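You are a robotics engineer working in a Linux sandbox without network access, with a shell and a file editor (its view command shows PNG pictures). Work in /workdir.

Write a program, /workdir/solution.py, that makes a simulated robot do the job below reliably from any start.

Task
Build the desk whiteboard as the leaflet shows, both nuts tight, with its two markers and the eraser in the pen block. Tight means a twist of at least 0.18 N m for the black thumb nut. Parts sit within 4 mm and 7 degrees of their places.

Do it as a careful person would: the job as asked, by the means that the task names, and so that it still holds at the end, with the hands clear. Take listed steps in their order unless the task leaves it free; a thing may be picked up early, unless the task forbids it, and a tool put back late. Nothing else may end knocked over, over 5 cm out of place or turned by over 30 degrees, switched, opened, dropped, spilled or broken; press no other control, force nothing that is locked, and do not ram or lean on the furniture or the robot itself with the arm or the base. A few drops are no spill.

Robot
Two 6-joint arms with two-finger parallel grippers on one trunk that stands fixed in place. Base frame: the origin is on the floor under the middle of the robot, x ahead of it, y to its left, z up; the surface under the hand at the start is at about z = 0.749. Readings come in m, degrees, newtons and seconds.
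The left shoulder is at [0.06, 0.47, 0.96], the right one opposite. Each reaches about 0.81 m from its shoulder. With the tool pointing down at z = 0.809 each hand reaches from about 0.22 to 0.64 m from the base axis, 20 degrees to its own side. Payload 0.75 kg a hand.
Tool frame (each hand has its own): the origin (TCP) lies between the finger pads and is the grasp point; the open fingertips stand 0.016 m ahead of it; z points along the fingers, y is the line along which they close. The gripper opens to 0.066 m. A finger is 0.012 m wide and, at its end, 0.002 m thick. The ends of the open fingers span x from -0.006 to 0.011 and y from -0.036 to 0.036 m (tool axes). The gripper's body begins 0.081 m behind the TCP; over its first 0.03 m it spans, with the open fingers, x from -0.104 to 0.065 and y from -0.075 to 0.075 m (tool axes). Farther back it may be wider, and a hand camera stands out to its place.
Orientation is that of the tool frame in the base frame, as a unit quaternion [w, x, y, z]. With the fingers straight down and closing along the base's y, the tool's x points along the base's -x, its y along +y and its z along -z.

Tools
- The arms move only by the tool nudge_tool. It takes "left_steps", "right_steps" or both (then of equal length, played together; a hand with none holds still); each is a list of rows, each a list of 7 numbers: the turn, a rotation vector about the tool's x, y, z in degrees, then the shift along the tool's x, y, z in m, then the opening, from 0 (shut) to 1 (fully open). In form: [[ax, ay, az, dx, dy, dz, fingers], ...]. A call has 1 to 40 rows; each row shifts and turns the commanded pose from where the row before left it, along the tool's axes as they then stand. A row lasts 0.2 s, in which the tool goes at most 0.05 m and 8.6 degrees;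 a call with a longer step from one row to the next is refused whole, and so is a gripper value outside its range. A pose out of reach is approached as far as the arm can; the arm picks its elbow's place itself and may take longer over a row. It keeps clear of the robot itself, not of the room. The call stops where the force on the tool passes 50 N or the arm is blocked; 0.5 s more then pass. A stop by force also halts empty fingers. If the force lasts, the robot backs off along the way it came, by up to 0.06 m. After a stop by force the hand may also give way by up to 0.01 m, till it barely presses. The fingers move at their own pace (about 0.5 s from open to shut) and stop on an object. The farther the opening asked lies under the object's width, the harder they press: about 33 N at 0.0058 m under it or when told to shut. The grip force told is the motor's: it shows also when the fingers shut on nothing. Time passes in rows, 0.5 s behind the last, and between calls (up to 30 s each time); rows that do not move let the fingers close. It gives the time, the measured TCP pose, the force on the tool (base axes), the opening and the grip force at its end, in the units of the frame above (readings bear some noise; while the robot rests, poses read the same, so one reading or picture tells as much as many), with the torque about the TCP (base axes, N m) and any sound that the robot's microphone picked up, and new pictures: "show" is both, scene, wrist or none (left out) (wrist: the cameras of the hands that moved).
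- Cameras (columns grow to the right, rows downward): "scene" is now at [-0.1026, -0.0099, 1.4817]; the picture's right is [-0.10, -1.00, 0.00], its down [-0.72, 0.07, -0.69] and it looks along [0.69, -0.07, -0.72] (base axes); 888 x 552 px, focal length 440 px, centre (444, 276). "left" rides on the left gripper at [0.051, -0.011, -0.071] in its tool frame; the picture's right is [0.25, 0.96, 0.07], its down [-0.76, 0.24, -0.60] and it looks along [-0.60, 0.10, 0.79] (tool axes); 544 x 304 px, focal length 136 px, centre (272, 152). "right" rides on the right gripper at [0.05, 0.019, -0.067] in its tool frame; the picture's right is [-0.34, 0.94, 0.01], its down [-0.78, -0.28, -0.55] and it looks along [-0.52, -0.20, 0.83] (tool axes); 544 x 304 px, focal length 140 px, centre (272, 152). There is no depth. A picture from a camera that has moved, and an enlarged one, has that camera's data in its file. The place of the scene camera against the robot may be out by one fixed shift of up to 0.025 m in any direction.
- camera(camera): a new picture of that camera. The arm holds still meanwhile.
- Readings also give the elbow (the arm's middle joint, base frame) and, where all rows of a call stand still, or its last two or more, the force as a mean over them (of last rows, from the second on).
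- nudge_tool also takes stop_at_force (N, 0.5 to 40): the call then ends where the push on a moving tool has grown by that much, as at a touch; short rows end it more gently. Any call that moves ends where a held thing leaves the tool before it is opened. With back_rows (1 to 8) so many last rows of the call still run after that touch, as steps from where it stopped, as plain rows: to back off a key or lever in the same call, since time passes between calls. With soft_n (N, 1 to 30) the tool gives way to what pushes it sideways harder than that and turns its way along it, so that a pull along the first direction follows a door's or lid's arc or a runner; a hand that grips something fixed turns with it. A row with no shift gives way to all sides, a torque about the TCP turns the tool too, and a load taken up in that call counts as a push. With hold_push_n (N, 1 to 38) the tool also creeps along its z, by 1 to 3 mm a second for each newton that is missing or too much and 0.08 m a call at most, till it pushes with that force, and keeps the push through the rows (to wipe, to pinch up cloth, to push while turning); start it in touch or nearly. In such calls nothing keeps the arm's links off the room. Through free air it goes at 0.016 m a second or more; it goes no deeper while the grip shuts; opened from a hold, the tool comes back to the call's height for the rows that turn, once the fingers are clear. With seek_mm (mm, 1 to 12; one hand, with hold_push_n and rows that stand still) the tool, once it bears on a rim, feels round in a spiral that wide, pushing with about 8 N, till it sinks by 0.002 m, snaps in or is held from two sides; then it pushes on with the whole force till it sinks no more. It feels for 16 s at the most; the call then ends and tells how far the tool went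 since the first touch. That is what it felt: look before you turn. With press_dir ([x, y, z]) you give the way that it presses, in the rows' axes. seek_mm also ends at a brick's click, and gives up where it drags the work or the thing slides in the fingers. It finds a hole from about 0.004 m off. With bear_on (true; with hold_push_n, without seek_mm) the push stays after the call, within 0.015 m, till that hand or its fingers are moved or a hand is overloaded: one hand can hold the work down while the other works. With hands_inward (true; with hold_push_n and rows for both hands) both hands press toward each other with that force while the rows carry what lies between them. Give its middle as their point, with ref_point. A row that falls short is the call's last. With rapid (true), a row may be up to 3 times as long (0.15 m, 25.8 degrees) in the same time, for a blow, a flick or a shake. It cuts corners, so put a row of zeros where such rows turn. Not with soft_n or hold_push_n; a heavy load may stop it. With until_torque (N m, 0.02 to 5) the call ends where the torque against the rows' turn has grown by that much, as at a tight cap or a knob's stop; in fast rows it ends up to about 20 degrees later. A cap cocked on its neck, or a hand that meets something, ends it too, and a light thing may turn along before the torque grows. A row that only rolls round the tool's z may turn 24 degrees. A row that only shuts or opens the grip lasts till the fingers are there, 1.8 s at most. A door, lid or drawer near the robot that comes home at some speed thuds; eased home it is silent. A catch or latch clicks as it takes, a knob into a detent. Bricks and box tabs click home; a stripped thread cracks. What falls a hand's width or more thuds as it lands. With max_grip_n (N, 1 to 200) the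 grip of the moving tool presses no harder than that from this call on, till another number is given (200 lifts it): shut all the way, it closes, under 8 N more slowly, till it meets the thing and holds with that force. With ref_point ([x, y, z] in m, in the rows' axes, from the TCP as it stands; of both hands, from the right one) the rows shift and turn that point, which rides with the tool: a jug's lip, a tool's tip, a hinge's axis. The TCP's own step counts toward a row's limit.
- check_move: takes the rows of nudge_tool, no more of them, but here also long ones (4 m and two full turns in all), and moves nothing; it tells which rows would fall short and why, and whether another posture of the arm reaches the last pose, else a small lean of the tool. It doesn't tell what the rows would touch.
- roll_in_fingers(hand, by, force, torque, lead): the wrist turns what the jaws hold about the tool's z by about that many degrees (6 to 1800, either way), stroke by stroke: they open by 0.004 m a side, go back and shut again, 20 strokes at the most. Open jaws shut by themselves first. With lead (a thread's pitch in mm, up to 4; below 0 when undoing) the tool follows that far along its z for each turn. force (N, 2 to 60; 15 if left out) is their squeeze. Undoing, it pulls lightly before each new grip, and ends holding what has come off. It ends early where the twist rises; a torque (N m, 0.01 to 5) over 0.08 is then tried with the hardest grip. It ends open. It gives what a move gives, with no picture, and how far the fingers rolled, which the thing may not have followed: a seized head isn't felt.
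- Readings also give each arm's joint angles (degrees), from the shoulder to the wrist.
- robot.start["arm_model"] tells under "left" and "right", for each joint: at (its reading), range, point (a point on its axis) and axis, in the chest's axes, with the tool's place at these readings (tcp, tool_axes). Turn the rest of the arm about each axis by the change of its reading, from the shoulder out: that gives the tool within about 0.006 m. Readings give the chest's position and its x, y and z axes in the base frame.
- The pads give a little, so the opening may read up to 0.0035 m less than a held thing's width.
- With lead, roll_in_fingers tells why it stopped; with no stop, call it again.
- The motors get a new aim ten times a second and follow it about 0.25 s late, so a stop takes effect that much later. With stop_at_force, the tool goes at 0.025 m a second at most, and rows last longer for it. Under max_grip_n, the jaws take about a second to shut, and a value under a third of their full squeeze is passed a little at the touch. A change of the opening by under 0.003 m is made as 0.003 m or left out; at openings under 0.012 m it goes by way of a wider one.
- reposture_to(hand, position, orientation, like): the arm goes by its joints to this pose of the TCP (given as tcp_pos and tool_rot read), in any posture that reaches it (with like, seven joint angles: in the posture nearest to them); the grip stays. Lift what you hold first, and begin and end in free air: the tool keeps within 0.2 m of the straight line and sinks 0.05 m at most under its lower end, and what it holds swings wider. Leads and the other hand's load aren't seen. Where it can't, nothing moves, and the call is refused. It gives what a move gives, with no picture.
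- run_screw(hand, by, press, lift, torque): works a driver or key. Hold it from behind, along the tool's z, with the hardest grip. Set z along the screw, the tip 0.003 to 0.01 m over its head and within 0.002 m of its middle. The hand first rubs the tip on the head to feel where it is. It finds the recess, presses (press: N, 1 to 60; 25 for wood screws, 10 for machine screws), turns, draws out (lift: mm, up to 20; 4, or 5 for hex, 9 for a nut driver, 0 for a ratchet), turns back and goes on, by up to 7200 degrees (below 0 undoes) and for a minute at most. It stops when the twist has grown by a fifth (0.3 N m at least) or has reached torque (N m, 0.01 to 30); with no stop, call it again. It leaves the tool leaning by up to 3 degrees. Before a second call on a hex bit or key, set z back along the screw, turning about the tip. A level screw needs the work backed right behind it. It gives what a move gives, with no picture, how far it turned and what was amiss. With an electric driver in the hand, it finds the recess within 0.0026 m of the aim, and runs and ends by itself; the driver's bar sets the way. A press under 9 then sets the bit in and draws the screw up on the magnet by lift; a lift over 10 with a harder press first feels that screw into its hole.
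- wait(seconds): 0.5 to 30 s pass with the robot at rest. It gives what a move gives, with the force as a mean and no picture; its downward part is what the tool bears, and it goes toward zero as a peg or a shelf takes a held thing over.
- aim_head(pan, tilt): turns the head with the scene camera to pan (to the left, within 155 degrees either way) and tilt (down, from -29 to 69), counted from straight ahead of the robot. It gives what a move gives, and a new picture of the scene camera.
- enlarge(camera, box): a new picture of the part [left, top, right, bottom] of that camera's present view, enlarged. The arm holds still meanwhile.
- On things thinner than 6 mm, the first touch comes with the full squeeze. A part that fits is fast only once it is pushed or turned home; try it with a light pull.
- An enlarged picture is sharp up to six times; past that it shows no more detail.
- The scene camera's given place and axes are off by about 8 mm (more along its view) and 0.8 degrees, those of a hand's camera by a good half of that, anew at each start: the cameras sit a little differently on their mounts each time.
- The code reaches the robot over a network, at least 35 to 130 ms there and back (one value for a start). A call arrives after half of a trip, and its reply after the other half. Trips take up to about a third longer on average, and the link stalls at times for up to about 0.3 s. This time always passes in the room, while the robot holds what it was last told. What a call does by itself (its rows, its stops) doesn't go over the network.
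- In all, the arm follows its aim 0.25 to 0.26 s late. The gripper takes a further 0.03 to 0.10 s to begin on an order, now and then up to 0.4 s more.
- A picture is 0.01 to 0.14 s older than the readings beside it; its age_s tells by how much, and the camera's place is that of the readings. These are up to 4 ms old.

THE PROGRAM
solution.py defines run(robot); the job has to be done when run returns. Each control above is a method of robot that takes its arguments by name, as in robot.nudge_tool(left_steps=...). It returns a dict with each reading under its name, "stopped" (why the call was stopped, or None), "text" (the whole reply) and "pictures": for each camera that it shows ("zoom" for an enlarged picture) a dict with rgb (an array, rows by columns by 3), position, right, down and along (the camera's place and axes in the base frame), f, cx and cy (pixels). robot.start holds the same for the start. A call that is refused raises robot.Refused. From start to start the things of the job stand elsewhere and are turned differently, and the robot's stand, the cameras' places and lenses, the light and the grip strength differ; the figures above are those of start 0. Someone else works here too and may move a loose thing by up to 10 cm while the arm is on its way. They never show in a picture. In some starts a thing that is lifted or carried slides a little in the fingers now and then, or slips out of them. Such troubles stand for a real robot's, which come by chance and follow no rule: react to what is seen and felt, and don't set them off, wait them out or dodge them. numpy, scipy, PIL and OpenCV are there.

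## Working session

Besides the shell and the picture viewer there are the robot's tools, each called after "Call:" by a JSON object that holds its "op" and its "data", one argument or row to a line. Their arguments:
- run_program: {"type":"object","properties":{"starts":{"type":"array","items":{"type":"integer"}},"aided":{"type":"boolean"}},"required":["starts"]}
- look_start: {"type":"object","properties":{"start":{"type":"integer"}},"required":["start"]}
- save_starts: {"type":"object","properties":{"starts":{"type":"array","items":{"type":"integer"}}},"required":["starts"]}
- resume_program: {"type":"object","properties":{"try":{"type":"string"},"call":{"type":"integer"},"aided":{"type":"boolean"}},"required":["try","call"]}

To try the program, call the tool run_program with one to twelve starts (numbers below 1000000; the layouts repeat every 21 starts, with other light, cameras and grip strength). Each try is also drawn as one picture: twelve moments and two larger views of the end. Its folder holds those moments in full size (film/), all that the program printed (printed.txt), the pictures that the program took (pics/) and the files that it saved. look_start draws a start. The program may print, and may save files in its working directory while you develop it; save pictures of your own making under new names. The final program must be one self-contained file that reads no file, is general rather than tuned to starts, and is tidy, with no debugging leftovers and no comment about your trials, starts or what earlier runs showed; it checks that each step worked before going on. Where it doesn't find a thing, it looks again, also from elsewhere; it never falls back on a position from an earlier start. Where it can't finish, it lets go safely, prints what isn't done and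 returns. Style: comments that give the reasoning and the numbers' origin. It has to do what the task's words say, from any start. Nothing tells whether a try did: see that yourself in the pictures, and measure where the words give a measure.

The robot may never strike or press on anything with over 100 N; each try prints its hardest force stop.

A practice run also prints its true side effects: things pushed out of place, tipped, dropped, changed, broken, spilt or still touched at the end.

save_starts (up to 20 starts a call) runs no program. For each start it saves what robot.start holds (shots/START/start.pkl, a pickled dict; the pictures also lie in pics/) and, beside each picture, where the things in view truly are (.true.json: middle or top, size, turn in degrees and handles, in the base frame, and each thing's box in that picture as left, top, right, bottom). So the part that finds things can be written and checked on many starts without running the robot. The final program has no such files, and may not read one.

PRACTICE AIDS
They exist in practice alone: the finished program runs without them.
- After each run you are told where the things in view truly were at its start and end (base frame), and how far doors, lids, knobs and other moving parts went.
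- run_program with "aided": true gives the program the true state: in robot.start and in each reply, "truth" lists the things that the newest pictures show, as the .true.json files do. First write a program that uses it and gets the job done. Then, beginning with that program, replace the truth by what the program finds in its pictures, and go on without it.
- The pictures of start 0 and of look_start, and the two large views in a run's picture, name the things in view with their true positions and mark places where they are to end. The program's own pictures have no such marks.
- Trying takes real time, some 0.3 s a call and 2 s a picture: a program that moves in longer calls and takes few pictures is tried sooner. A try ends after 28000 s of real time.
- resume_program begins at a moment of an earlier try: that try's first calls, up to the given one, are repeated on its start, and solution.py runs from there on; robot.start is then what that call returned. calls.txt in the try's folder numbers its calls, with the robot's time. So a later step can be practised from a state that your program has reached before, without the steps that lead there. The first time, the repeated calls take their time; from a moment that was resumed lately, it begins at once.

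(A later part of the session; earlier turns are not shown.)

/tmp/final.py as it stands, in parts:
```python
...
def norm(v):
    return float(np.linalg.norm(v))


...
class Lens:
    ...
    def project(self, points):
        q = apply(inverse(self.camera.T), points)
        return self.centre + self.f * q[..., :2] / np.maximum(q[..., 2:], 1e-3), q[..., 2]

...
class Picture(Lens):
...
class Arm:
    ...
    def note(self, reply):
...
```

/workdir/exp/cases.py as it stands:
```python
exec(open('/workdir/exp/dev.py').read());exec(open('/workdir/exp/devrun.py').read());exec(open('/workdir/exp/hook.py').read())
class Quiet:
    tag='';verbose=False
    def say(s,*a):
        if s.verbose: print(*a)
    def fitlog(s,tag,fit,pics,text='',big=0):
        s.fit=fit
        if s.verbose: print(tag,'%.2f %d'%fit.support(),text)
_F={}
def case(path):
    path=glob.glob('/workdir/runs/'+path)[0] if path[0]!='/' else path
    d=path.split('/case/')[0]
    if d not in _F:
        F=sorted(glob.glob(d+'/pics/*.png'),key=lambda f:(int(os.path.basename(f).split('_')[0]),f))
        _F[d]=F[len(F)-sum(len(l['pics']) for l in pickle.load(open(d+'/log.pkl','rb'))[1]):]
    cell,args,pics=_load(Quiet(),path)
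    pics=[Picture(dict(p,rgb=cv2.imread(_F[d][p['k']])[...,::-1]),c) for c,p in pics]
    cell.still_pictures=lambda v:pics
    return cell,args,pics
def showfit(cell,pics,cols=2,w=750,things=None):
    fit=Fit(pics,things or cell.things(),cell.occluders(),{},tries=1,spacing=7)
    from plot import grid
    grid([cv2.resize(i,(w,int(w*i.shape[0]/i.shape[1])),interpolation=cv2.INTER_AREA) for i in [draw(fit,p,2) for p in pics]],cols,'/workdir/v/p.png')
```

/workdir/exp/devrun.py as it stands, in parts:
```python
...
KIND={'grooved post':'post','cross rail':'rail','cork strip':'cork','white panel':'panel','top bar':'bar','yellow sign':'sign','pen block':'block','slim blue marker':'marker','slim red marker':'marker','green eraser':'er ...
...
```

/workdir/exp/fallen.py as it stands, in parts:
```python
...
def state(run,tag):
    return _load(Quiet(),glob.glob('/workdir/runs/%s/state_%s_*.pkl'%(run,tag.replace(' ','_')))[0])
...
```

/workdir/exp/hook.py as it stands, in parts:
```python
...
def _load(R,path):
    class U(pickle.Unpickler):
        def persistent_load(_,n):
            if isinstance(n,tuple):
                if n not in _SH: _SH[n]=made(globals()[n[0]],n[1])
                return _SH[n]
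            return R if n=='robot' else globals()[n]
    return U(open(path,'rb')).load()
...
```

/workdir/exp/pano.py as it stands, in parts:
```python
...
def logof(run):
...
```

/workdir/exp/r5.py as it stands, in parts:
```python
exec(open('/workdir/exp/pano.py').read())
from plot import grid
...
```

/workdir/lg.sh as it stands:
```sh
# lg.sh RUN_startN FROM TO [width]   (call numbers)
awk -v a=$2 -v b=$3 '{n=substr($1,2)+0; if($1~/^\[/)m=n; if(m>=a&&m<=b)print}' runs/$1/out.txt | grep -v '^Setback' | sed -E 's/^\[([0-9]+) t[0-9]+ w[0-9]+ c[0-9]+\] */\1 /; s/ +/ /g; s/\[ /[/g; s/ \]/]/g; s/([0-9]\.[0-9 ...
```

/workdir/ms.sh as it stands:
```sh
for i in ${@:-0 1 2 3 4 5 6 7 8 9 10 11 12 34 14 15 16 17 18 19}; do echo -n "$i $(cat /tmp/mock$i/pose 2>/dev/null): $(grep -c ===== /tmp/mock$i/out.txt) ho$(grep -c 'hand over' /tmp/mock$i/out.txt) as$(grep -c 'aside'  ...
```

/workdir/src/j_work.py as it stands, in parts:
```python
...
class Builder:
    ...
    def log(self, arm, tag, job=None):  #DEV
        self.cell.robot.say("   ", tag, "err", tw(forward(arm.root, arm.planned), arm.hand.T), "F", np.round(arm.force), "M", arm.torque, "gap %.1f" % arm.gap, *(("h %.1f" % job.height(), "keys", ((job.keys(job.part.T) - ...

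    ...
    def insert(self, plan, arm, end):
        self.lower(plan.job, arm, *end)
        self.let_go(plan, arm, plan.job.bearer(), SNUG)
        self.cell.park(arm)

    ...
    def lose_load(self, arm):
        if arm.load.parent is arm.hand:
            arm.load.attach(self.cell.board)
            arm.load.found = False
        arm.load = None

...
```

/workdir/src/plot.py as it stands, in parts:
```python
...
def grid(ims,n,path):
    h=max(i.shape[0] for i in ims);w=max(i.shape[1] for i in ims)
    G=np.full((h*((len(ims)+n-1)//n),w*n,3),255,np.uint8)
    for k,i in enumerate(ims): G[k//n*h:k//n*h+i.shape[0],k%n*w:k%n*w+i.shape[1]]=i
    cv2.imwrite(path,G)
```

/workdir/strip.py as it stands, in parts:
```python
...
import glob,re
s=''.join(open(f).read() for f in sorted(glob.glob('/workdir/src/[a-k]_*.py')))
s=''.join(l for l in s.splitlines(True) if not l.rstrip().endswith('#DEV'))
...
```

View /workdir/v/p.png

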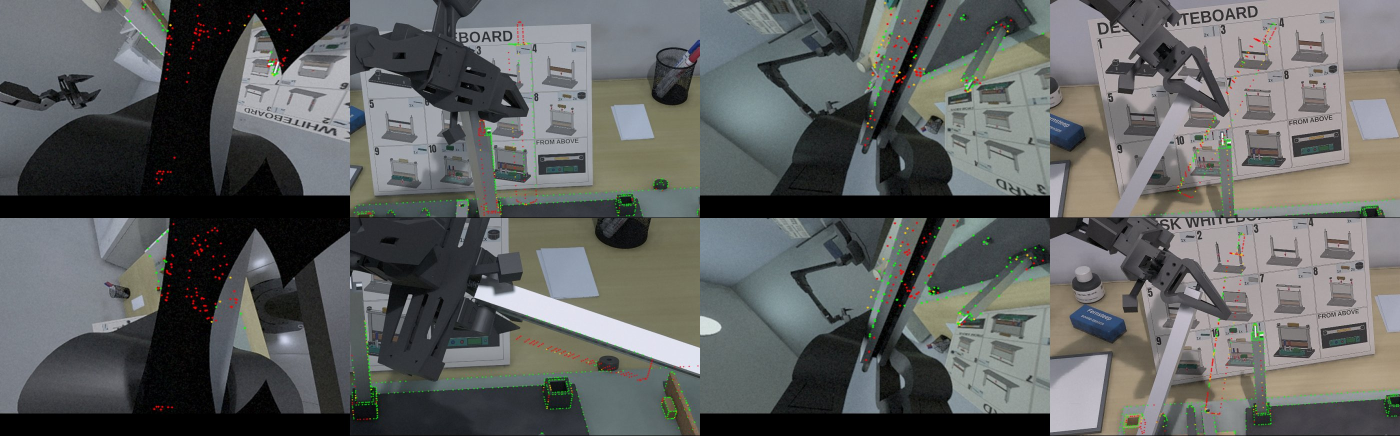

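```bash
cd /workdir; cat exp/pano.py; for s in 102:256:483 106:163:384 118:222:496 90:169:400 125:187:288 133:110:468; do IFS=: read a b c <<<$s; echo "== $a"; sh lg.sh 041_start$a $b $c 130 | grep 'search\|SETBACK\|gone\|=====\|inspect' | sed 's/ [a-z_]*:[0-9]* <.*//' | head -9; done; ls runs/041_start106/state*
```

```text
import sys
_n=__name__;__name__='x'
exec(open('/workdir/exp/fallen.py').read())
_L={}
def logof(run):
    if run not in _L:
        d='/workdir/runs/'+run;L=pickle.load(open(d+'/log.pkl','rb'))[1]
        F=sorted(glob.glob(d+'/pics/*.png'),key=lambda f:(int(os.path.basename(f).split('_')[0]),f));F=F[len(F)-sum(len(l['pics']) for l in L):]
        k=0
        for l in L:
            for c in sorted(l['pics']): l['pics'][c]['file']=F[k];k+=1
        _L[run]=L
    return _L[run]
def pano_after(run,tag):
    path=glob.glob('/workdir/runs/%s/state_%s_*.pkl'%(run,tag.replace(' ','_')))
    if not path: return
    n=int(path[0].split('_')[-1][:-4]);L=logof(run)
    for i in range(n,len(L)-6):
        if all(l['name']=='enlarge' and l['args']['camera']=='scene' for l in L[i:i+6]) and L[i]['args']['box'][0]==0: break
    else: return
    b=state(run,tag);t=[dict(l['pics']['zoom'],rgb=cv2.imread(l['pics']['zoom']['file'])[...,::-1]) for l in L[i:i+6]]
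    return b,Picture({**t[0],'rgb':np.vstack([np.hstack([x['rgb'] for x in t[k:k+3]]) for k in (0,3)])},b.cell.eye)
Dropper=Builder
== 102
258 SETBACK the left arm was stopped: the held thing left the tool
268 gone rail 0.3 132 0.32
268 search rail m 19.2 s 0.7 True [-65. 279. 17.] up [-0. -0. 1.]
268 search post m 5.9 s 0.4 False [41. 138. 125.] up [-0. 0. 1.]
273 search post m 2.5 s 0.4 False [-48. -481. 100.] up [-0. 0. 1.]
280 search post m 4.1 s 0.4 False lean [-220. 377. 109.] up [0.0 0.0 1.]
287 search post m 3.2 s 0.6 False [-277. -42. 100.] up [0. -0. 1.]
292 search post m 1.2 s 0.5 False [-285. -48. -0.] up [-0.4 -0.9 0.]
299 search post m 1.6 s 0.5 False [-182. -228. 109.] up [-0. -0. 1.]
== 106
165 SETBACK the left arm was stopped: the held thing left the tool
176 search post m 10.2 s 0.5 True lean [98. 425. 3.] up [0.9 -0.2 0.0]
185 fit inspect post sup 0.4 610 [-22, -46, -3, -22] least 0.260 hand 0.477 [-4.6 -8.3 6.4 167.8 -45.7 2.4]
185 search post m 4.3 s 0.4 False lean [77. 430. 2.] up [-0.9 0.2 -0.0]
185 search post m 1.2 s 0.2 False lean [101. 414. 2.] up [-0.9 0.2 -0.0]
185 fit inspect post sup 0.4 608 [-6] least 0.265 hand 0.482 [-2.0 -9.0 6.5 167.8 -45.7 2.2]
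185 SETBACK the post is not where it was seen
194 search post m 7.4 s 0.5 False [25. 547. -0.] up [0.2 0.9 0.]
198 search post m 7.6 s 0.5 False lean [87. 440. 6.] up [-0.9 0.2 0.0]
== 118
224 SETBACK the left arm was stopped: the held thing left the tool
235 search post m 14.9 s 0.3 False [129. 127. -0.] up [-0.1 1. -0.]
235 search nut m 0.0 s 0.0 False lean [52. -351. 15.] up [0.1 -0.8 -0.5]
242 search post m 3.6 s 0.4 False lean [-6. -466. 100.] up [0.0 0.0 1.]
248 search post m 2.6 s 0.5 False [-271. -301. 100.] up [-0. 0. 1.]
253 search post m 3.1 s 0.4 False [-103. 248. 109.] up [0. -0. 1.]
259 search post m 4.1 s 0.4 False [107. 78. 9.] up [-0.0 1. 0.]
263 search post m 6.0 s 0.4 False [110. 280. 0.] up [-0.1 0.9 -0.]
270 search post m 3.7 s 0.5 False [63. -149. 125.] up [0. 0. 1.]
== 90
171 SETBACK the left arm was stopped: the held thing left the tool
182 search post m 12.6 s 0.4 True [37. 511. 0.] up [-0.4 0.8 -0.]
189 fit inspect post sup 0.4 457 [-14, -31, -24, -12] least 0.284 hand 0.270 [5.4 3.0 -3.3 45.7 -86.7 -0.3]
189 search post m 5.8 s 0.3 False lean [30. 507. 8.] up [-0.5 0.8 0.0]
189 search post m 3.7 s 0.2 False lean [23. 544. 1.] up [0.4 -0.8 0.]
189 fit inspect post sup 0.4 456 [-12] least 0.280 hand 0.276 [5.2 3.1 -3.2 45.7 -86.7 -0.3]
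189 SETBACK the post is not where it was seen
198 search post m 8.5 s 0.3 False [38. 510. -0.] up [-0.4 0.8 0.]
205 search post m 4.4 s 0.4 False [153. -476. -0.] up [1. 0.0 -0.]
== 125
189 SETBACK the left arm was stopped: the held thing left the tool
199 gone rail 0.3 134 0.35
199 search rail m 9.8 s 0.6 True lean [-52. 267. 18.] up [-0.0 0.0 1.]
199 search post m 2.7 s 0.4 False [141. 409. -0.] up [1. 0.0 -0.]
208 search post m 1.0 s 0.3 False lean [-1. -385. 109.] up [-0.0 0.0 1.]
212 search post m 3.5 s 0.3 False [-96. -390. 100.] up [0. -0. 1.]
217 search post m 3.3 s 0.5 False [44. 374. 109.] up [0. -0. 1.]
221 search post m 2.3 s 0.6 False [-271. -4. 100.] up [-0. 0. 1.]
229 search post m 7.5 s 0.5 False [47. 288. 109.] up [0. 0. 1.]
== 133
112 SETBACK the left arm was stopped: the held thing left the tool
123 search post m 2.4 s 0.3 False lean [145. 295. 100.] up [-0.0 -0.0 1.]
132 search post m 0.9 s 0.5 False lean [137. 391. 1.] up [0.5 0.8 -0.0]
137 search post m 2.8 s 0.5 False [-299. 21. -0.] up [-0.4 -0.8 -0.]
143 search post m 0.9 s 0.5 False lean [60. 89. 31.] up [-0.0 1. 0.0]
150 search post m 2.9 s 0.5 False lean [66. -24. 10.] up [0.0 -1. 0.]
156 search post m 2.3 s 0.4 False [-275. -284. 100.] up [0. 0. 1.]
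162 search post m 5.5 s 0.6 False [-56. -141. 125.] up [0. 0. 1.]
169 search post m 5.3 s 0.5 False lean [54. 145. 26.] up [1. 0.0 -0.0]
runs/041_start106/state_block_760.pkl
runs/041_start106/state_blue_marker_993.pkl
runs/041_start106/state_cal_80.pkl
runs/041_start106/state_eraser_903.pkl
runs/041_start106/state_fail_right_post_384.pkl
runs/041_start106/state_left_post_138.pkl
runs/041_start106/state_rec_block_415.pkl
runs/041_start106/state_rec_block_599.pkl
runs/041_start106/state_rec_blue_marker_930.pkl
runs/041_start106/state_rec_eraser_793.pkl
runs/041_start106/state_rec_red_marker_1020.pkl
runs/041_start106/state_rec_right_post_165.pkl
runs/041_start106/state_rec_right_post_185.pkl
runs/041_start106/state_rec_right_post_249.pkl
runs/041_start106/state_rec_right_post_317.pkl
runs/041_start106/state_rec_right_post_384.pkl
runs/041_start106/state_red_marker_1075.pkl
runs/041_start106/state_right_post_387.pkl
```

```bash
cd /workdir; cat exp/fallen.py | head -30 | cut -c1-200; cat > exp/drops.py <<'E'
# all drops of the drills: DROPS=[(run, call, step, kind)], pair(run,call) -> builder, pano before, pano after, truth
exec(open('/workdir/exp/pano.py').read())
import re
def drops(pat='041_*'):
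    out=[]
    for d in sorted(glob.glob('/workdir/runs/'+pat)):
        for l in open(d+'/out.txt'):
            if '=====' in l: st=l.split('===== ')[1].strip()
            m=re.match(r'\[(\d+) .*DROP (.*) after',l)
            if m: out.append((os.path.basename(d),int(m[1])+2,st,m[2]))
    return out
def pano_at(run,rng,cam):
    L=logof(run)
    for i in rng:
        if all(l['name']=='enlarge' and l['args']['camera']=='scene' for l in L[i:i+6]) and L[i]['args']['box'][0]==0 and L[i+3]['args']['box'][0]==0 and L[i+3]['args']['box'][1]>L[i]['args']['box'][1]: break
    else: return None,None
    t=[dict(l['pics']['zoom'],rgb=cv2.imread(l['pics']['zoom']['file'])[...,::-1]) for l in L[i:i+6]]
    tr={}
    for l in L[i:i+6]:
        for u in l['r'].get('truth',[]):
            if 'size' in u: tr[u['name'],tuple(u['centre'])]=u
    return Picture({**t[0],'rgb':np.vstack([np.hstack([x['rgb'] for x in t[k:k+3]]) for k in (0,3)])},cam),list(tr.values())
def pair(run,n):
    tag=os.path.basename(glob.glob('/workdir/runs/%s/state_rec_*_%d.pkl'%(run,n))[0])[6:-4]
    b=_load(R0,'/workdir/runs/%s/state_%s.pkl'%(run,tag));L=logof(run)
    A,ta=pano_at(run,range(n,0,-1),b.cell.eye);B,tb=pano_at(run,range(n,len(L)-6),b.cell.eye)
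    k=[i for i in range(n,len(L)) if L[i]['name']=='enlarge'][0]
    part=[a.load for a in b.cell.arms if a.load][0]
    for a in b.cell.arms:
        if a.load: b.lose_load(a)
        a.note(L[k-1]['r'])
    tt=[t for t in tb if KIND.get(t['name'])==part.name.split()[-1] and part.name in t['name'] and not any(u['name']==t['name'] and norm(np.subtract(u['centre'],t['centre']))<.002 for u in ta)]
    return b,part,A,B,tt
E
cat > /tmp/a.py <<'E'
exec(open('/workdir/exp/drops.py').read())
R0=state('041_start106','cal').cell.robot
I=[]
for run,n,st,kind in drops():
    if kind!='post': continue
    b,part,A,B,tt=pair(run,n)
    print(run,n,[(t['centre'],t['yaw'],t['tilt']) for t in tt])
    if not tt or tt[0]['tilt']<20 or tt[0]['centre'][2]>.9: continue
    u,v=B.project(np.array(tt[0]['centre'])*1e3)[0].astype(int)
    d=np.abs(np.log(B.smooth+8)-np.log(A.smooth+8)).max(2)
    sl=np.s_[max(v-170,0):v+170,max(u-240,0):u+240]
    I.append(np.vstack([(255*(B.rgb[sl][...,::-1]/255.)**.7).astype(np.uint8),np.repeat(np.clip(d[sl]*600,0,255).astype(np.uint8)[...,None],3,2)]))
sys.path.insert(0,'/workdir/src');from plot import grid
grid([cv2.resize(i,(384,544),interpolation=cv2.INTER_AREA) for i in I],5,'/workdir/v/p.png')
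E
OMP_NUM_THREADS=1 python3 /tmp/a.py
```

```text
exec(open('/workdir/exp/cases.py').read())
def state(run,tag):
    return _load(Quiet(),glob.glob('/workdir/runs/%s/state_%s_*.pkl'%(run,tag.replace(' ','_')))[0])
FACES={'up':STANDING,'side':LYING,'side2':LYING.T,'down':UPSIDE_DOWN,'end':ON_END,'end2':ON_END.T}
USE={'post':'side side2 end end2','rail':'up side','cork':'side','panel':'side','bar':'up side down','sign':'side down','nut':'up side down','block':'up side side2 down','eraser':'up side down end','b
def drop(cell,part,R,near=6):
    while 1:
        xyz=RANDOM.uniform((-210,-330,0),(30,330,0))*cell.scale-EZ*(part.shape.corners@R[2]).min()
        Rr=rz(RANDOM.uniform(-3.2,3.2))@R;xyz[:2]-=(Rr@part.shape.middle)[:2]
        T=cell.board.T@pose(xyz,Rr)
        if clearance(placed(up(T,3),part.shape.hulls),cell.obstacles(without=[part]))[0]>1: part.T=T;return
if __name__=='__main__':
  names=list(STEPS);N=int(sys.argv[2])
  for name in sys.argv[3].split(',') if len(sys.argv)>3 else ['right post','upper rail','cork','bar','sign','right nut','block','eraser','blue marker']:
    b=state(sys.argv[1],names[names.index(name)-1]);cell=b.cell
    kind,Kind,mates,place=STEPS[name];mates=[b.done[m].part for m in mates] or [cell.foot]
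    part=[p for p in cell.parts if p.name==kind and p.parent is cell.board][0];part.found=True
    plan=Plan(cell,Kind(cell,part,mates,place))
    for f in USE[kind].split():
        out=[];t0=time.time()
        for _ in range(N):
            drop(cell,part,FACES[f]);t=plan.takings();c=plan.first_grip()[0]
            out.append('%.0f/%.0f'%(t[0].cost if t else np.inf,c))
        print(name,f,' '.join(out),'%.1fs'%((time.time()-t0)/N),flush=True)
041_start101 176 []
041_start102 173 [([0.469, 0.359, 0.769], 148.0, 98)]
041_start102 258 [([0.417, 0.155, 0.781], -82.0, 91)]
041_start106 165 [([0.543, 0.162, 0.78], -84.0, 93)]
041_start118 224 [([0.497, 0.101, 0.796], -81.0, 93)]
041_start125 115 [([0.423, 0.524, 1.102], -134.0, 61)]
041_start125 189 [([0.557, 0.256, 0.793], -88.0, 92)]
041_start133 112 [([0.648, 0.322, 0.757], 21.0, 90)]
041_start86 110 [([0.523, 0.221, 0.772], -179.0, 96)]
041_start86 261 [([0.476, 0.047, 0.782], -147.0, 92)]
041_start90 171 [([0.497, 0.396, 0.783], 128.0, 91)]
041_start95 165 [([0.412, 0.616, 1.168], 151.0, 73)]
041_start96 111 []
041_start96 209 [([0.397, 0.615, 1.152], -23.0, 85)]
```

View /workdir/v/p.png

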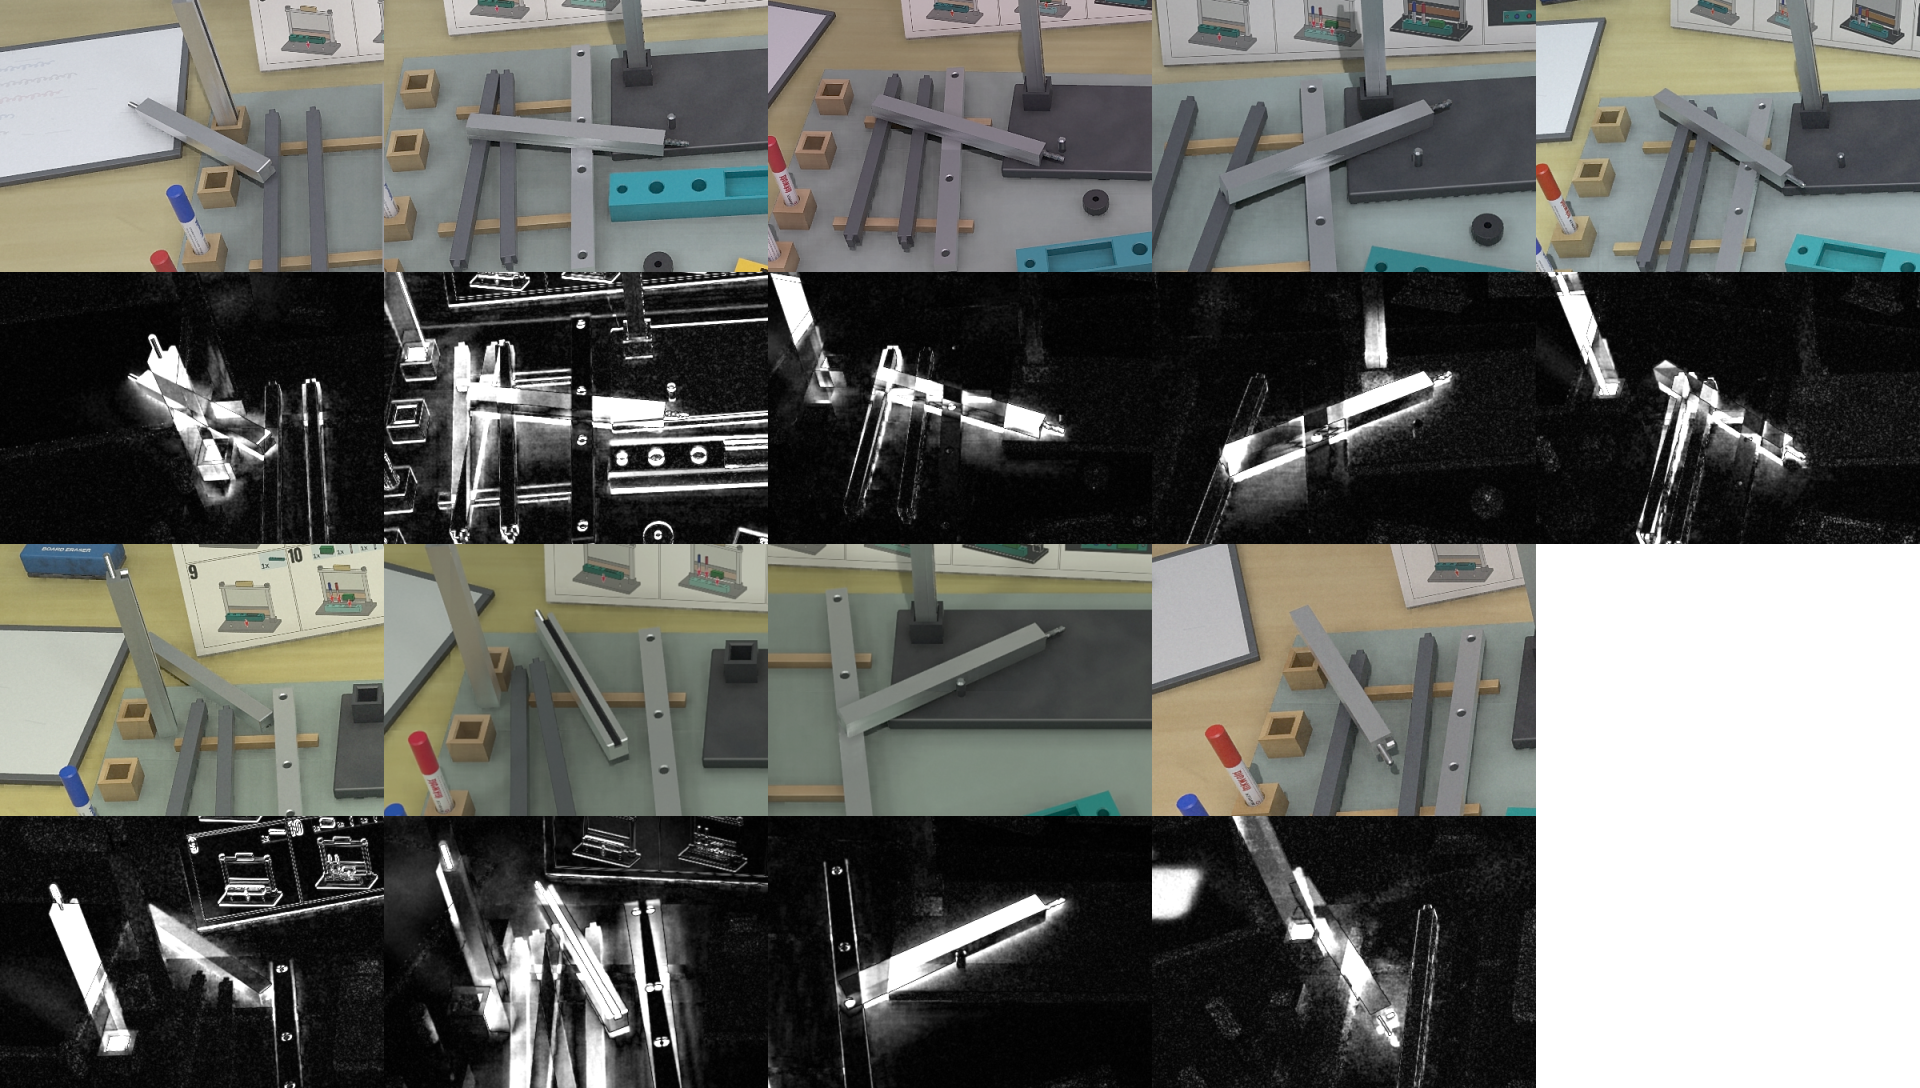

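```bash
cd /workdir; echo 133; sh lg.sh 041_start133 200 476 150 | grep -v 'search\|usual\|arrive\|survey look\|foot\|evident\|spot' | tail -32; echo 125; sh lg.sh 041_start125 229 290 150 | grep 'search.*True\|SETBACK' | head -5
```

```text
133
332 to 0 err [-1.0 0.3 0.8 0.0 -0.1 0.1] F [-6. 5. 5.] gap 16.0 h 0.8 keys [-0.7 0.4 -0.]
333 pressed err [-0.8 0.1 3.2 0.0 -0.1 0.0] F [-3. 4. 6.] gap 16.0 h 0.7 keys [-0.4 0.2 -0.]
335 open err [-0.0 -0.3 3.1 -0.2 -0.2 0.0] F [17. -13. -2.] gap 25.2
341 fit survey seated sup 0.6 782 post 0.8 181
341 seated [-0.0 0.1 0.0 0.1 -0.1 0.2] h 0.0 sup 0 least 1.00
341 ===== right post
347 gone post 0.2 207 0.20
354 fit inspect post sup 0.4 415 [-15, -22, -10, 2] least 0.198 hand 0.436 [4.8 2.0 -4.7 -112.1 3.1 0.2]
354 fit inspect post sup 0.4 412 [2, -1, -32, -71, -5, -15, -19, -24] least 0.228 hand 0.456 [6.4 2.2 -5.2 -112.6 3.0 0.0]
354 SETBACK the post is not where it was seen inspect:1902 < fetch:2865 < step:2903 < <lambda>:3183 < persist:2986
367 crept
375 crept
381 crept
387 crept
417 SETBACK the post is not to be found fetch:2863 < step:2903 < <lambda>:3183 < persist:2986
436 crept
442 crept
449 crept
456 crept
462 crept
465 SETBACK the right arm has no free way go:1424 < park:1438 < seek:1932 < fetch:2860 < step:2903 < <lambda>:3183 < persist:2986
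467 SETBACK the right arm has no free way go:1424 < park:1438 < recover:2974 < _recover1:3196 < persist:2981
468 SETBACK the right arm has no free way go:1424 < park:1438 < recover:2974 < _recover1:3196 < persist:2981
468 FAILED right post Setback('the right arm has no free way') go:1424 < park:1438 < recover:2974 < _recover1:3196 < persist:2981 < drill:3183
470 ===== block
470 SETBACK the right arm has no free way go:1424 < park:1438 < step:2898 < <lambda>:3183 < persist:2986
471 SETBACK the right arm has no free way go:1424 < park:1438 < recover:2974 < _recover1:3196 < persist:2981
472 SETBACK the right arm has no free way go:1424 < park:1438 < recover:2974 < _recover1:3196 < persist:2981
473 SETBACK the right arm has no free way go:1424 < park:1438 < recover:2974 < _recover1:3196 < persist:2981
474 SETBACK the right arm has no free way go:1424 < park:1438 < recover:2974 < _recover1:3196 < persist:2981
474 FAILED block Setback('the right arm has no free way') go:1424 < park:1438 < recover:2974 < _recover1:3196 < persist:2981 < drill:3183
476 END
125
253 SETBACK the post is not to be found fetch:2863 < step:2903 < <lambda>:3183 < persist:2986
262 search post m 8.0 s 0.4 True lean [252. 545. 100.] up [-0.0 0.0 1.]
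271 SETBACK the post is not where it was seen inspect:1902 < fetch:2865 < step:2903 < <lambda>:3183 < persist:2986
280 search post m 8.2 s 0.6 True [430. 649. -0.] up [0.8 0.5 -0.]
280 SETBACK no hand's camera gets near enough look_at:1861 < inspect:1873 < fetch:2865 < step:2903 < <lambda>:3183 < persist:2986
```

```bash
cd /workdir; echo 102; sh lg.sh 041_start102 596 630 150 | grep -v 'usual\|arrive\|survey look\|foot\|evident\|spot' | head -16; echo 96;  sh lg.sh 041_start96 304 410 200 | grep -v 'usual\|arrive\|survey look\|foot\|evident\|spot\|search post\|shoving' | head -30
```

```text
102
596 fit inspect eraser sup 0.7 283 [55, 19, 9, 3] least 0.647 hand 0.675 [-0.1 -0.3 -0.0 -1.0 0.7 0.0]
596 plan eraser direct 4.0 take 1.5 build [3.5 2.4] best 4.0 right [-0. 0. 21.3] z [-0. 0. -1.] y [1. 0. -0.] span 25
596 plan eraser direct 4.0 take 1.5 build [3.5 2.4] best 4.0 right [-0. 0. 21.3] z [-0. 0. -1.] y [1. 0. -0.] span 25
597 pre err [0.5 -0.4 -0.0 0.0 -0.0 0.1] F [2. 2. 6.] gap 40.0
601 fit survey take sup 0.7 614 eraser 0.7 263 trim[0.1 0.4 0.0 0.0 0.1 0.0]
601 moved [0.2 0.1 0.0 0.5 -1.3 0.7] least 0.65
602 near err [-0.5 0.2 0.2 -0.0 0.1 0.1] F [3. 0. 5.] gap 40.0
603 at err [-1.0 -0.5 -0.0 -0.2 0.1 0.0] F [0. 1. 5.] gap 40.0
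604 shut on 25.2 err [-0.5 -0.3 -0.3 -0.0 -0.0 0.] F [5. 3. 7.] gap 24.1
605 lifted err [-0.7 0.0 -0.2 -0.0 0.2 0.1] F [-1. -1. -9.] gap 24.1
608 fit survey held sup 0.7 378 eraser 0.7 169 trim[0.2 0.1 0.0 0.1 0.1 0.0]
608 slid [-0.5 -0.3 0.6 0.1 0.1 -0.0] least 0.71
608 build right 2.5 end [0. 0.] [46. 52. 45. 0. 83. -49.]
608 DROP eraser after 104 at [-184. -241. 120.]
609 !! nudge_tool ['heard: thud, thud']
610 SETBACK the right arm was stopped: the held thing left the tool heed:1050 < send:1016 < follow:1070 < travel:1118 < go:1426 < bring:2760 < build_i
96
309 !! nudge_tool ['heard: thud, thud']
309 ===== block
315 gone block 0.1 138 0.14
315 search block m 0.0 s 0.0 False lean [-234. 62. 12.] up [-0.1 -0.0 0.9]
320 search block m 0.0 s 0.0 False lean [-234. 62. 12.] up [-0.1 -0.0 0.9]
324 crept
327 search block m 4.7 s 0.6 True lean [-272. 56. 11.] up [-0.1 -0.0 0.9]
333 fit inspect block sup 0.8 101 [4, 22, 10, 10] least 0.690 hand 0.796 [-4.4 -4.2 -6.1 -33.0 -5.0 175.8]
333 search block m 0.0 s 0.0 False lean [-277. 52. 4.] up [-0.1 -0.0 0.9]
333 search block m 5.8 s 0.4 True lean [-263. 58. 13.] up [-0.9 -0. -0.1]
333 fit inspect block sup 0.8 101 [23, -4, -4, -15, -17, -6, -23, -54] least 0.718 hand 0.808 [-4.6 -4.3 -6.4 -33.2 -5.0 175.8]
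340 fit inspect block sup 0.7 89 [15, 7, 9, 10] least 0.660 hand 0.717 [-0.0 -0.2 0.2 0.5 -0.5 -0.1]
340 search block m 0.0 s 0.0 False lean [-278. 52. 4.] up [-0.2 -0.0 0.9]
340 search block m 12.1 s 0.6 True lean [-273. 51. 12.] up [-0.2 -0.0 0.9]
340 fit inspect block sup 0.7 88 [15, 5, 2, 4, 4, -8, -32, -52] least 0.661 hand 0.725 [-0.0 -0.3 0.3 0.6 -0.3 -0.2]
340 plan block direct inf take inf build [4.8 0.9] best inf
340 aside block inf None
340 plan block direct inf take inf build [4.8 0.9] best inf
340 SETBACK no grip on the block leads to its place take:2461 < bring:2745 < build_in:2884 < step:2903 < <lambda>:3183 < persist:2986
353 crept
358 fit inspect block sup 0.7 90 [15, 8, 13, 13] least 0.677 hand 0.731 [0.9 -0.6 0.1 -0.3 -0.7 0.0]
358 search block m 0.0 s 0.0 False lean [-277. 51. 4.] up [-0.2 -0.0 0.9]
358 search block m 12.4 s 0.6 True lean [-270. 50. 12.] up [-0.2 -0.0 0.9]
358 fit inspect block sup 0.7 91 [15, 0, -2, 1, 6, -15, -29, -55] least 0.678 hand 0.732 [0.9 -0.6 0.1 -0.3 -0.7 0.0]
358 plan block direct inf take inf build [4.8 0.9] best inf
358 aside block inf None
358 plan block direct inf take inf build [4.8 0.9] best inf
358 SETBACK no grip on the block leads to its place take:2461 < bring:2745 < build_in:2884 < step:2903 < <lambda>:3183 < persist:2986
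374 fit inspect block sup 0.8 101 [22, 15, 17, 18] least 0.748 hand 0.796 [0.1 0.8 -0.2 -0.1 0.2 -0.0]
374 search block m 0.0 s 0.0 False lean [-277. 52. 4.] up [-0.2 -0.0 0.9]
```

```bash
cd /workdir; sed -n '/^class Part/,/^def /p' src/c_kit.py; sed -n '/^def surroundings/,/^$/p' src/c_kit.py;  sed -n '/^class Picture/,/^class /p' src/[ab]_*.py | head -40; grep -n 'def grown' -A3 src/*.py; grep -n 'def boxes_of' -A3 src/*.py; grep -n 'def merit' -A8 src/b_fitting.py; cat exp/r5.py | head -30
```

```text
class Part(Body):
    def __init__(self, name, recipe, scale, parent=None):
        super().__init__(name, made(recipe, scale), None, parent)
        self.recipe, self.found = recipe, False
        self.sways = False      # it leans or has play, and so is no landmark
        self.bad_grips = []     # tool poses at which the fingers did not get it
        self.mirages = []       # where the scene camera seemed to show it, and a close look did not
        self.haunts = []        # where it was lost from sight: the arms keep clear till it is surely elsewhere

    def is_mirage(self):
        return any(norm(self.middle - spot) < 12 for spot in self.mirages)

    def lose(self):
        self.found = False
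        self.haunts.append(self.T)


# The loose parts, the easiest to find first: what is known can't be taken for anything else.
KIT = [("block", block_shape), ("blue marker", marker_shape), ("red marker", marker_shape), ("cork", cork_shape),
       ("panel", panel_shape), ("eraser", eraser_shape), ("sign", sign_shape), ("bar", bar_shape),
       ("rail", rail_shape), ("rail", rail_shape), ("post", post_shape), ("post", post_shape),
       ("nut", nut_shape), ("nut", nut_shape)]
class Picture(Lens):
    def __init__(self, data, camera):
        super().__init__(data, camera)
        self.rgb = np.ascontiguousarray(data["rgb"], np.float32)
        self.smooth = cv2.GaussianBlur(self.rgb, (0, 0), 0.7)
        # Most of a picture is plain, so the median slope measures its grain.
        slope = np.linalg.norm(self.smooth[::3, 2:] - self.smooth[::3, :-2], axis=2)
        self.grain = float(np.median(slope)) + 0.5

    def sample(self, uv, image=None):
        flat = np.asarray(uv, np.float32).reshape(-1, uv.shape[-2], 2)
        out = cv2.remap(self.smooth if image is None else image, flat, None, cv2.INTER_LINEAR,
                        borderMode=cv2.BORDER_REPLICATE)
        return out.reshape(uv.shape[:-1] + out.shape[2:])


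def unhidden(eye, points, bodies):
    clear = np.ones(len(points), bool)
    for body in bodies:
        back = inverse(body.T)
        left = np.flatnonzero(clear)
        clear[left] = ~body.shape.hides(apply(back, eye), apply(back, points[left]), body.margin)
    return clear


def edge_pieces(picture, body, others, spacing=9.0):
    """The pieces of a body's edges that a picture should show: point, direction, half length, weight."""
    T, eye = body.T, picture.camera.T[:3, 3]
    P = body.shape.pieces
    view = P[:, :3] - apply(inverse(T), eye)
    far = np.linalg.norm(view, axis=1)
    across = np.cross(P[:, 3:6], view / far[:, None])
    slant = np.linalg.norm(across, axis=1)
    # Long edges are thinned more: the short ones alone fix a part along its length.
    keep = P[:, 15] < Shape.PIECE * slant * picture.f / far / (spacing * np.clip(P[:, 14] / 25, 0.4, 1.6))
    # A rounded edge shows where the line of sight grazes it, between its two faces.
    out = unit(across) * P[:, 7:8]
    keep &= ((out * P[:, 8:11]).sum(1) >= 0) & ((out * P[:, 11:14]).sum(1) >= 0) & (slant > 0.12)
    points = apply(T, P[:, :3] + out)
    keep &= picture.shows(points, 4)
src/d_kinematics.py:88:def grown(hulls, by):
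src/d_kinematics.py-89-    return hulls + np.array([0, 0, 0, by, by, by])
src/d_kinematics.py-90-
src/d_kinematics.py-91-
src/d_kinematics.py:119:def boxes_of(bodies):
src/d_kinematics.py-120-    return joined([placed(b.T, b.shape.hulls) for b in bodies])
src/d_kinematics.py-121-
src/d_kinematics.py-122-
237:    def merit(self, body=None, chance=0.35):
238-        """How many more of the edge pieces lie on an edge than would by chance."""
239-        return float(sum((p.agreement() - chance) @ (p.weight / p.crowding())
240-                         for p in self.probes if body in (None, p.body)))
241-
242-    def covariance(self, node):
243-        k = 6 * self.free.index(node)
244-        return self.cov[k:k + 6, k:k + 6]
exec(open('/workdir/exp/pano.py').read())
from plot import grid
ims=[]
for s in (125,42,43,44,45,47,48,49,50):
  for k in range(3):
    r=pano_after('039_start%d'%s,'drop%d'%k)
    if not r: continue
    b,pic=r;cell=b.cell;part=[p for p in cell.parts if p.name=='panel'][0];c=part.middle*[1,1,0]+[0,0,770]
    for p in cell.parts:
        if not p.found and p is not part: p.parent=None
    t0=time.time();look_over(cell,pic);t1=time.time()
    fit=Fit([pic],[part],cell.occluders(),{},tries=1,spacing=4)
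    print(s,k,part.found,np.rint(apply(inverse(cell.board.T),part.middle)),'%.2f %.2f'%(fit.support()[0],fit.least_support(part)),'%.1fs'%(t1-t0),flush=True)
    im=np.pad(draw(fit,pic),((300,300),(300,300),(0,0)));u,v=pic.project(c)[0].astype(int)+300;im=cv2.resize(im[v-230:v+230,u-230:u+230],(300,300),interpolation=cv2.INTER_AREA)
    cv2.putText(im,'%d/%d'%(s,k),(5,20),0,.6,(255,0,0),2);ims.append(im)
grid(ims,6,'/workdir/v/p.png')
```

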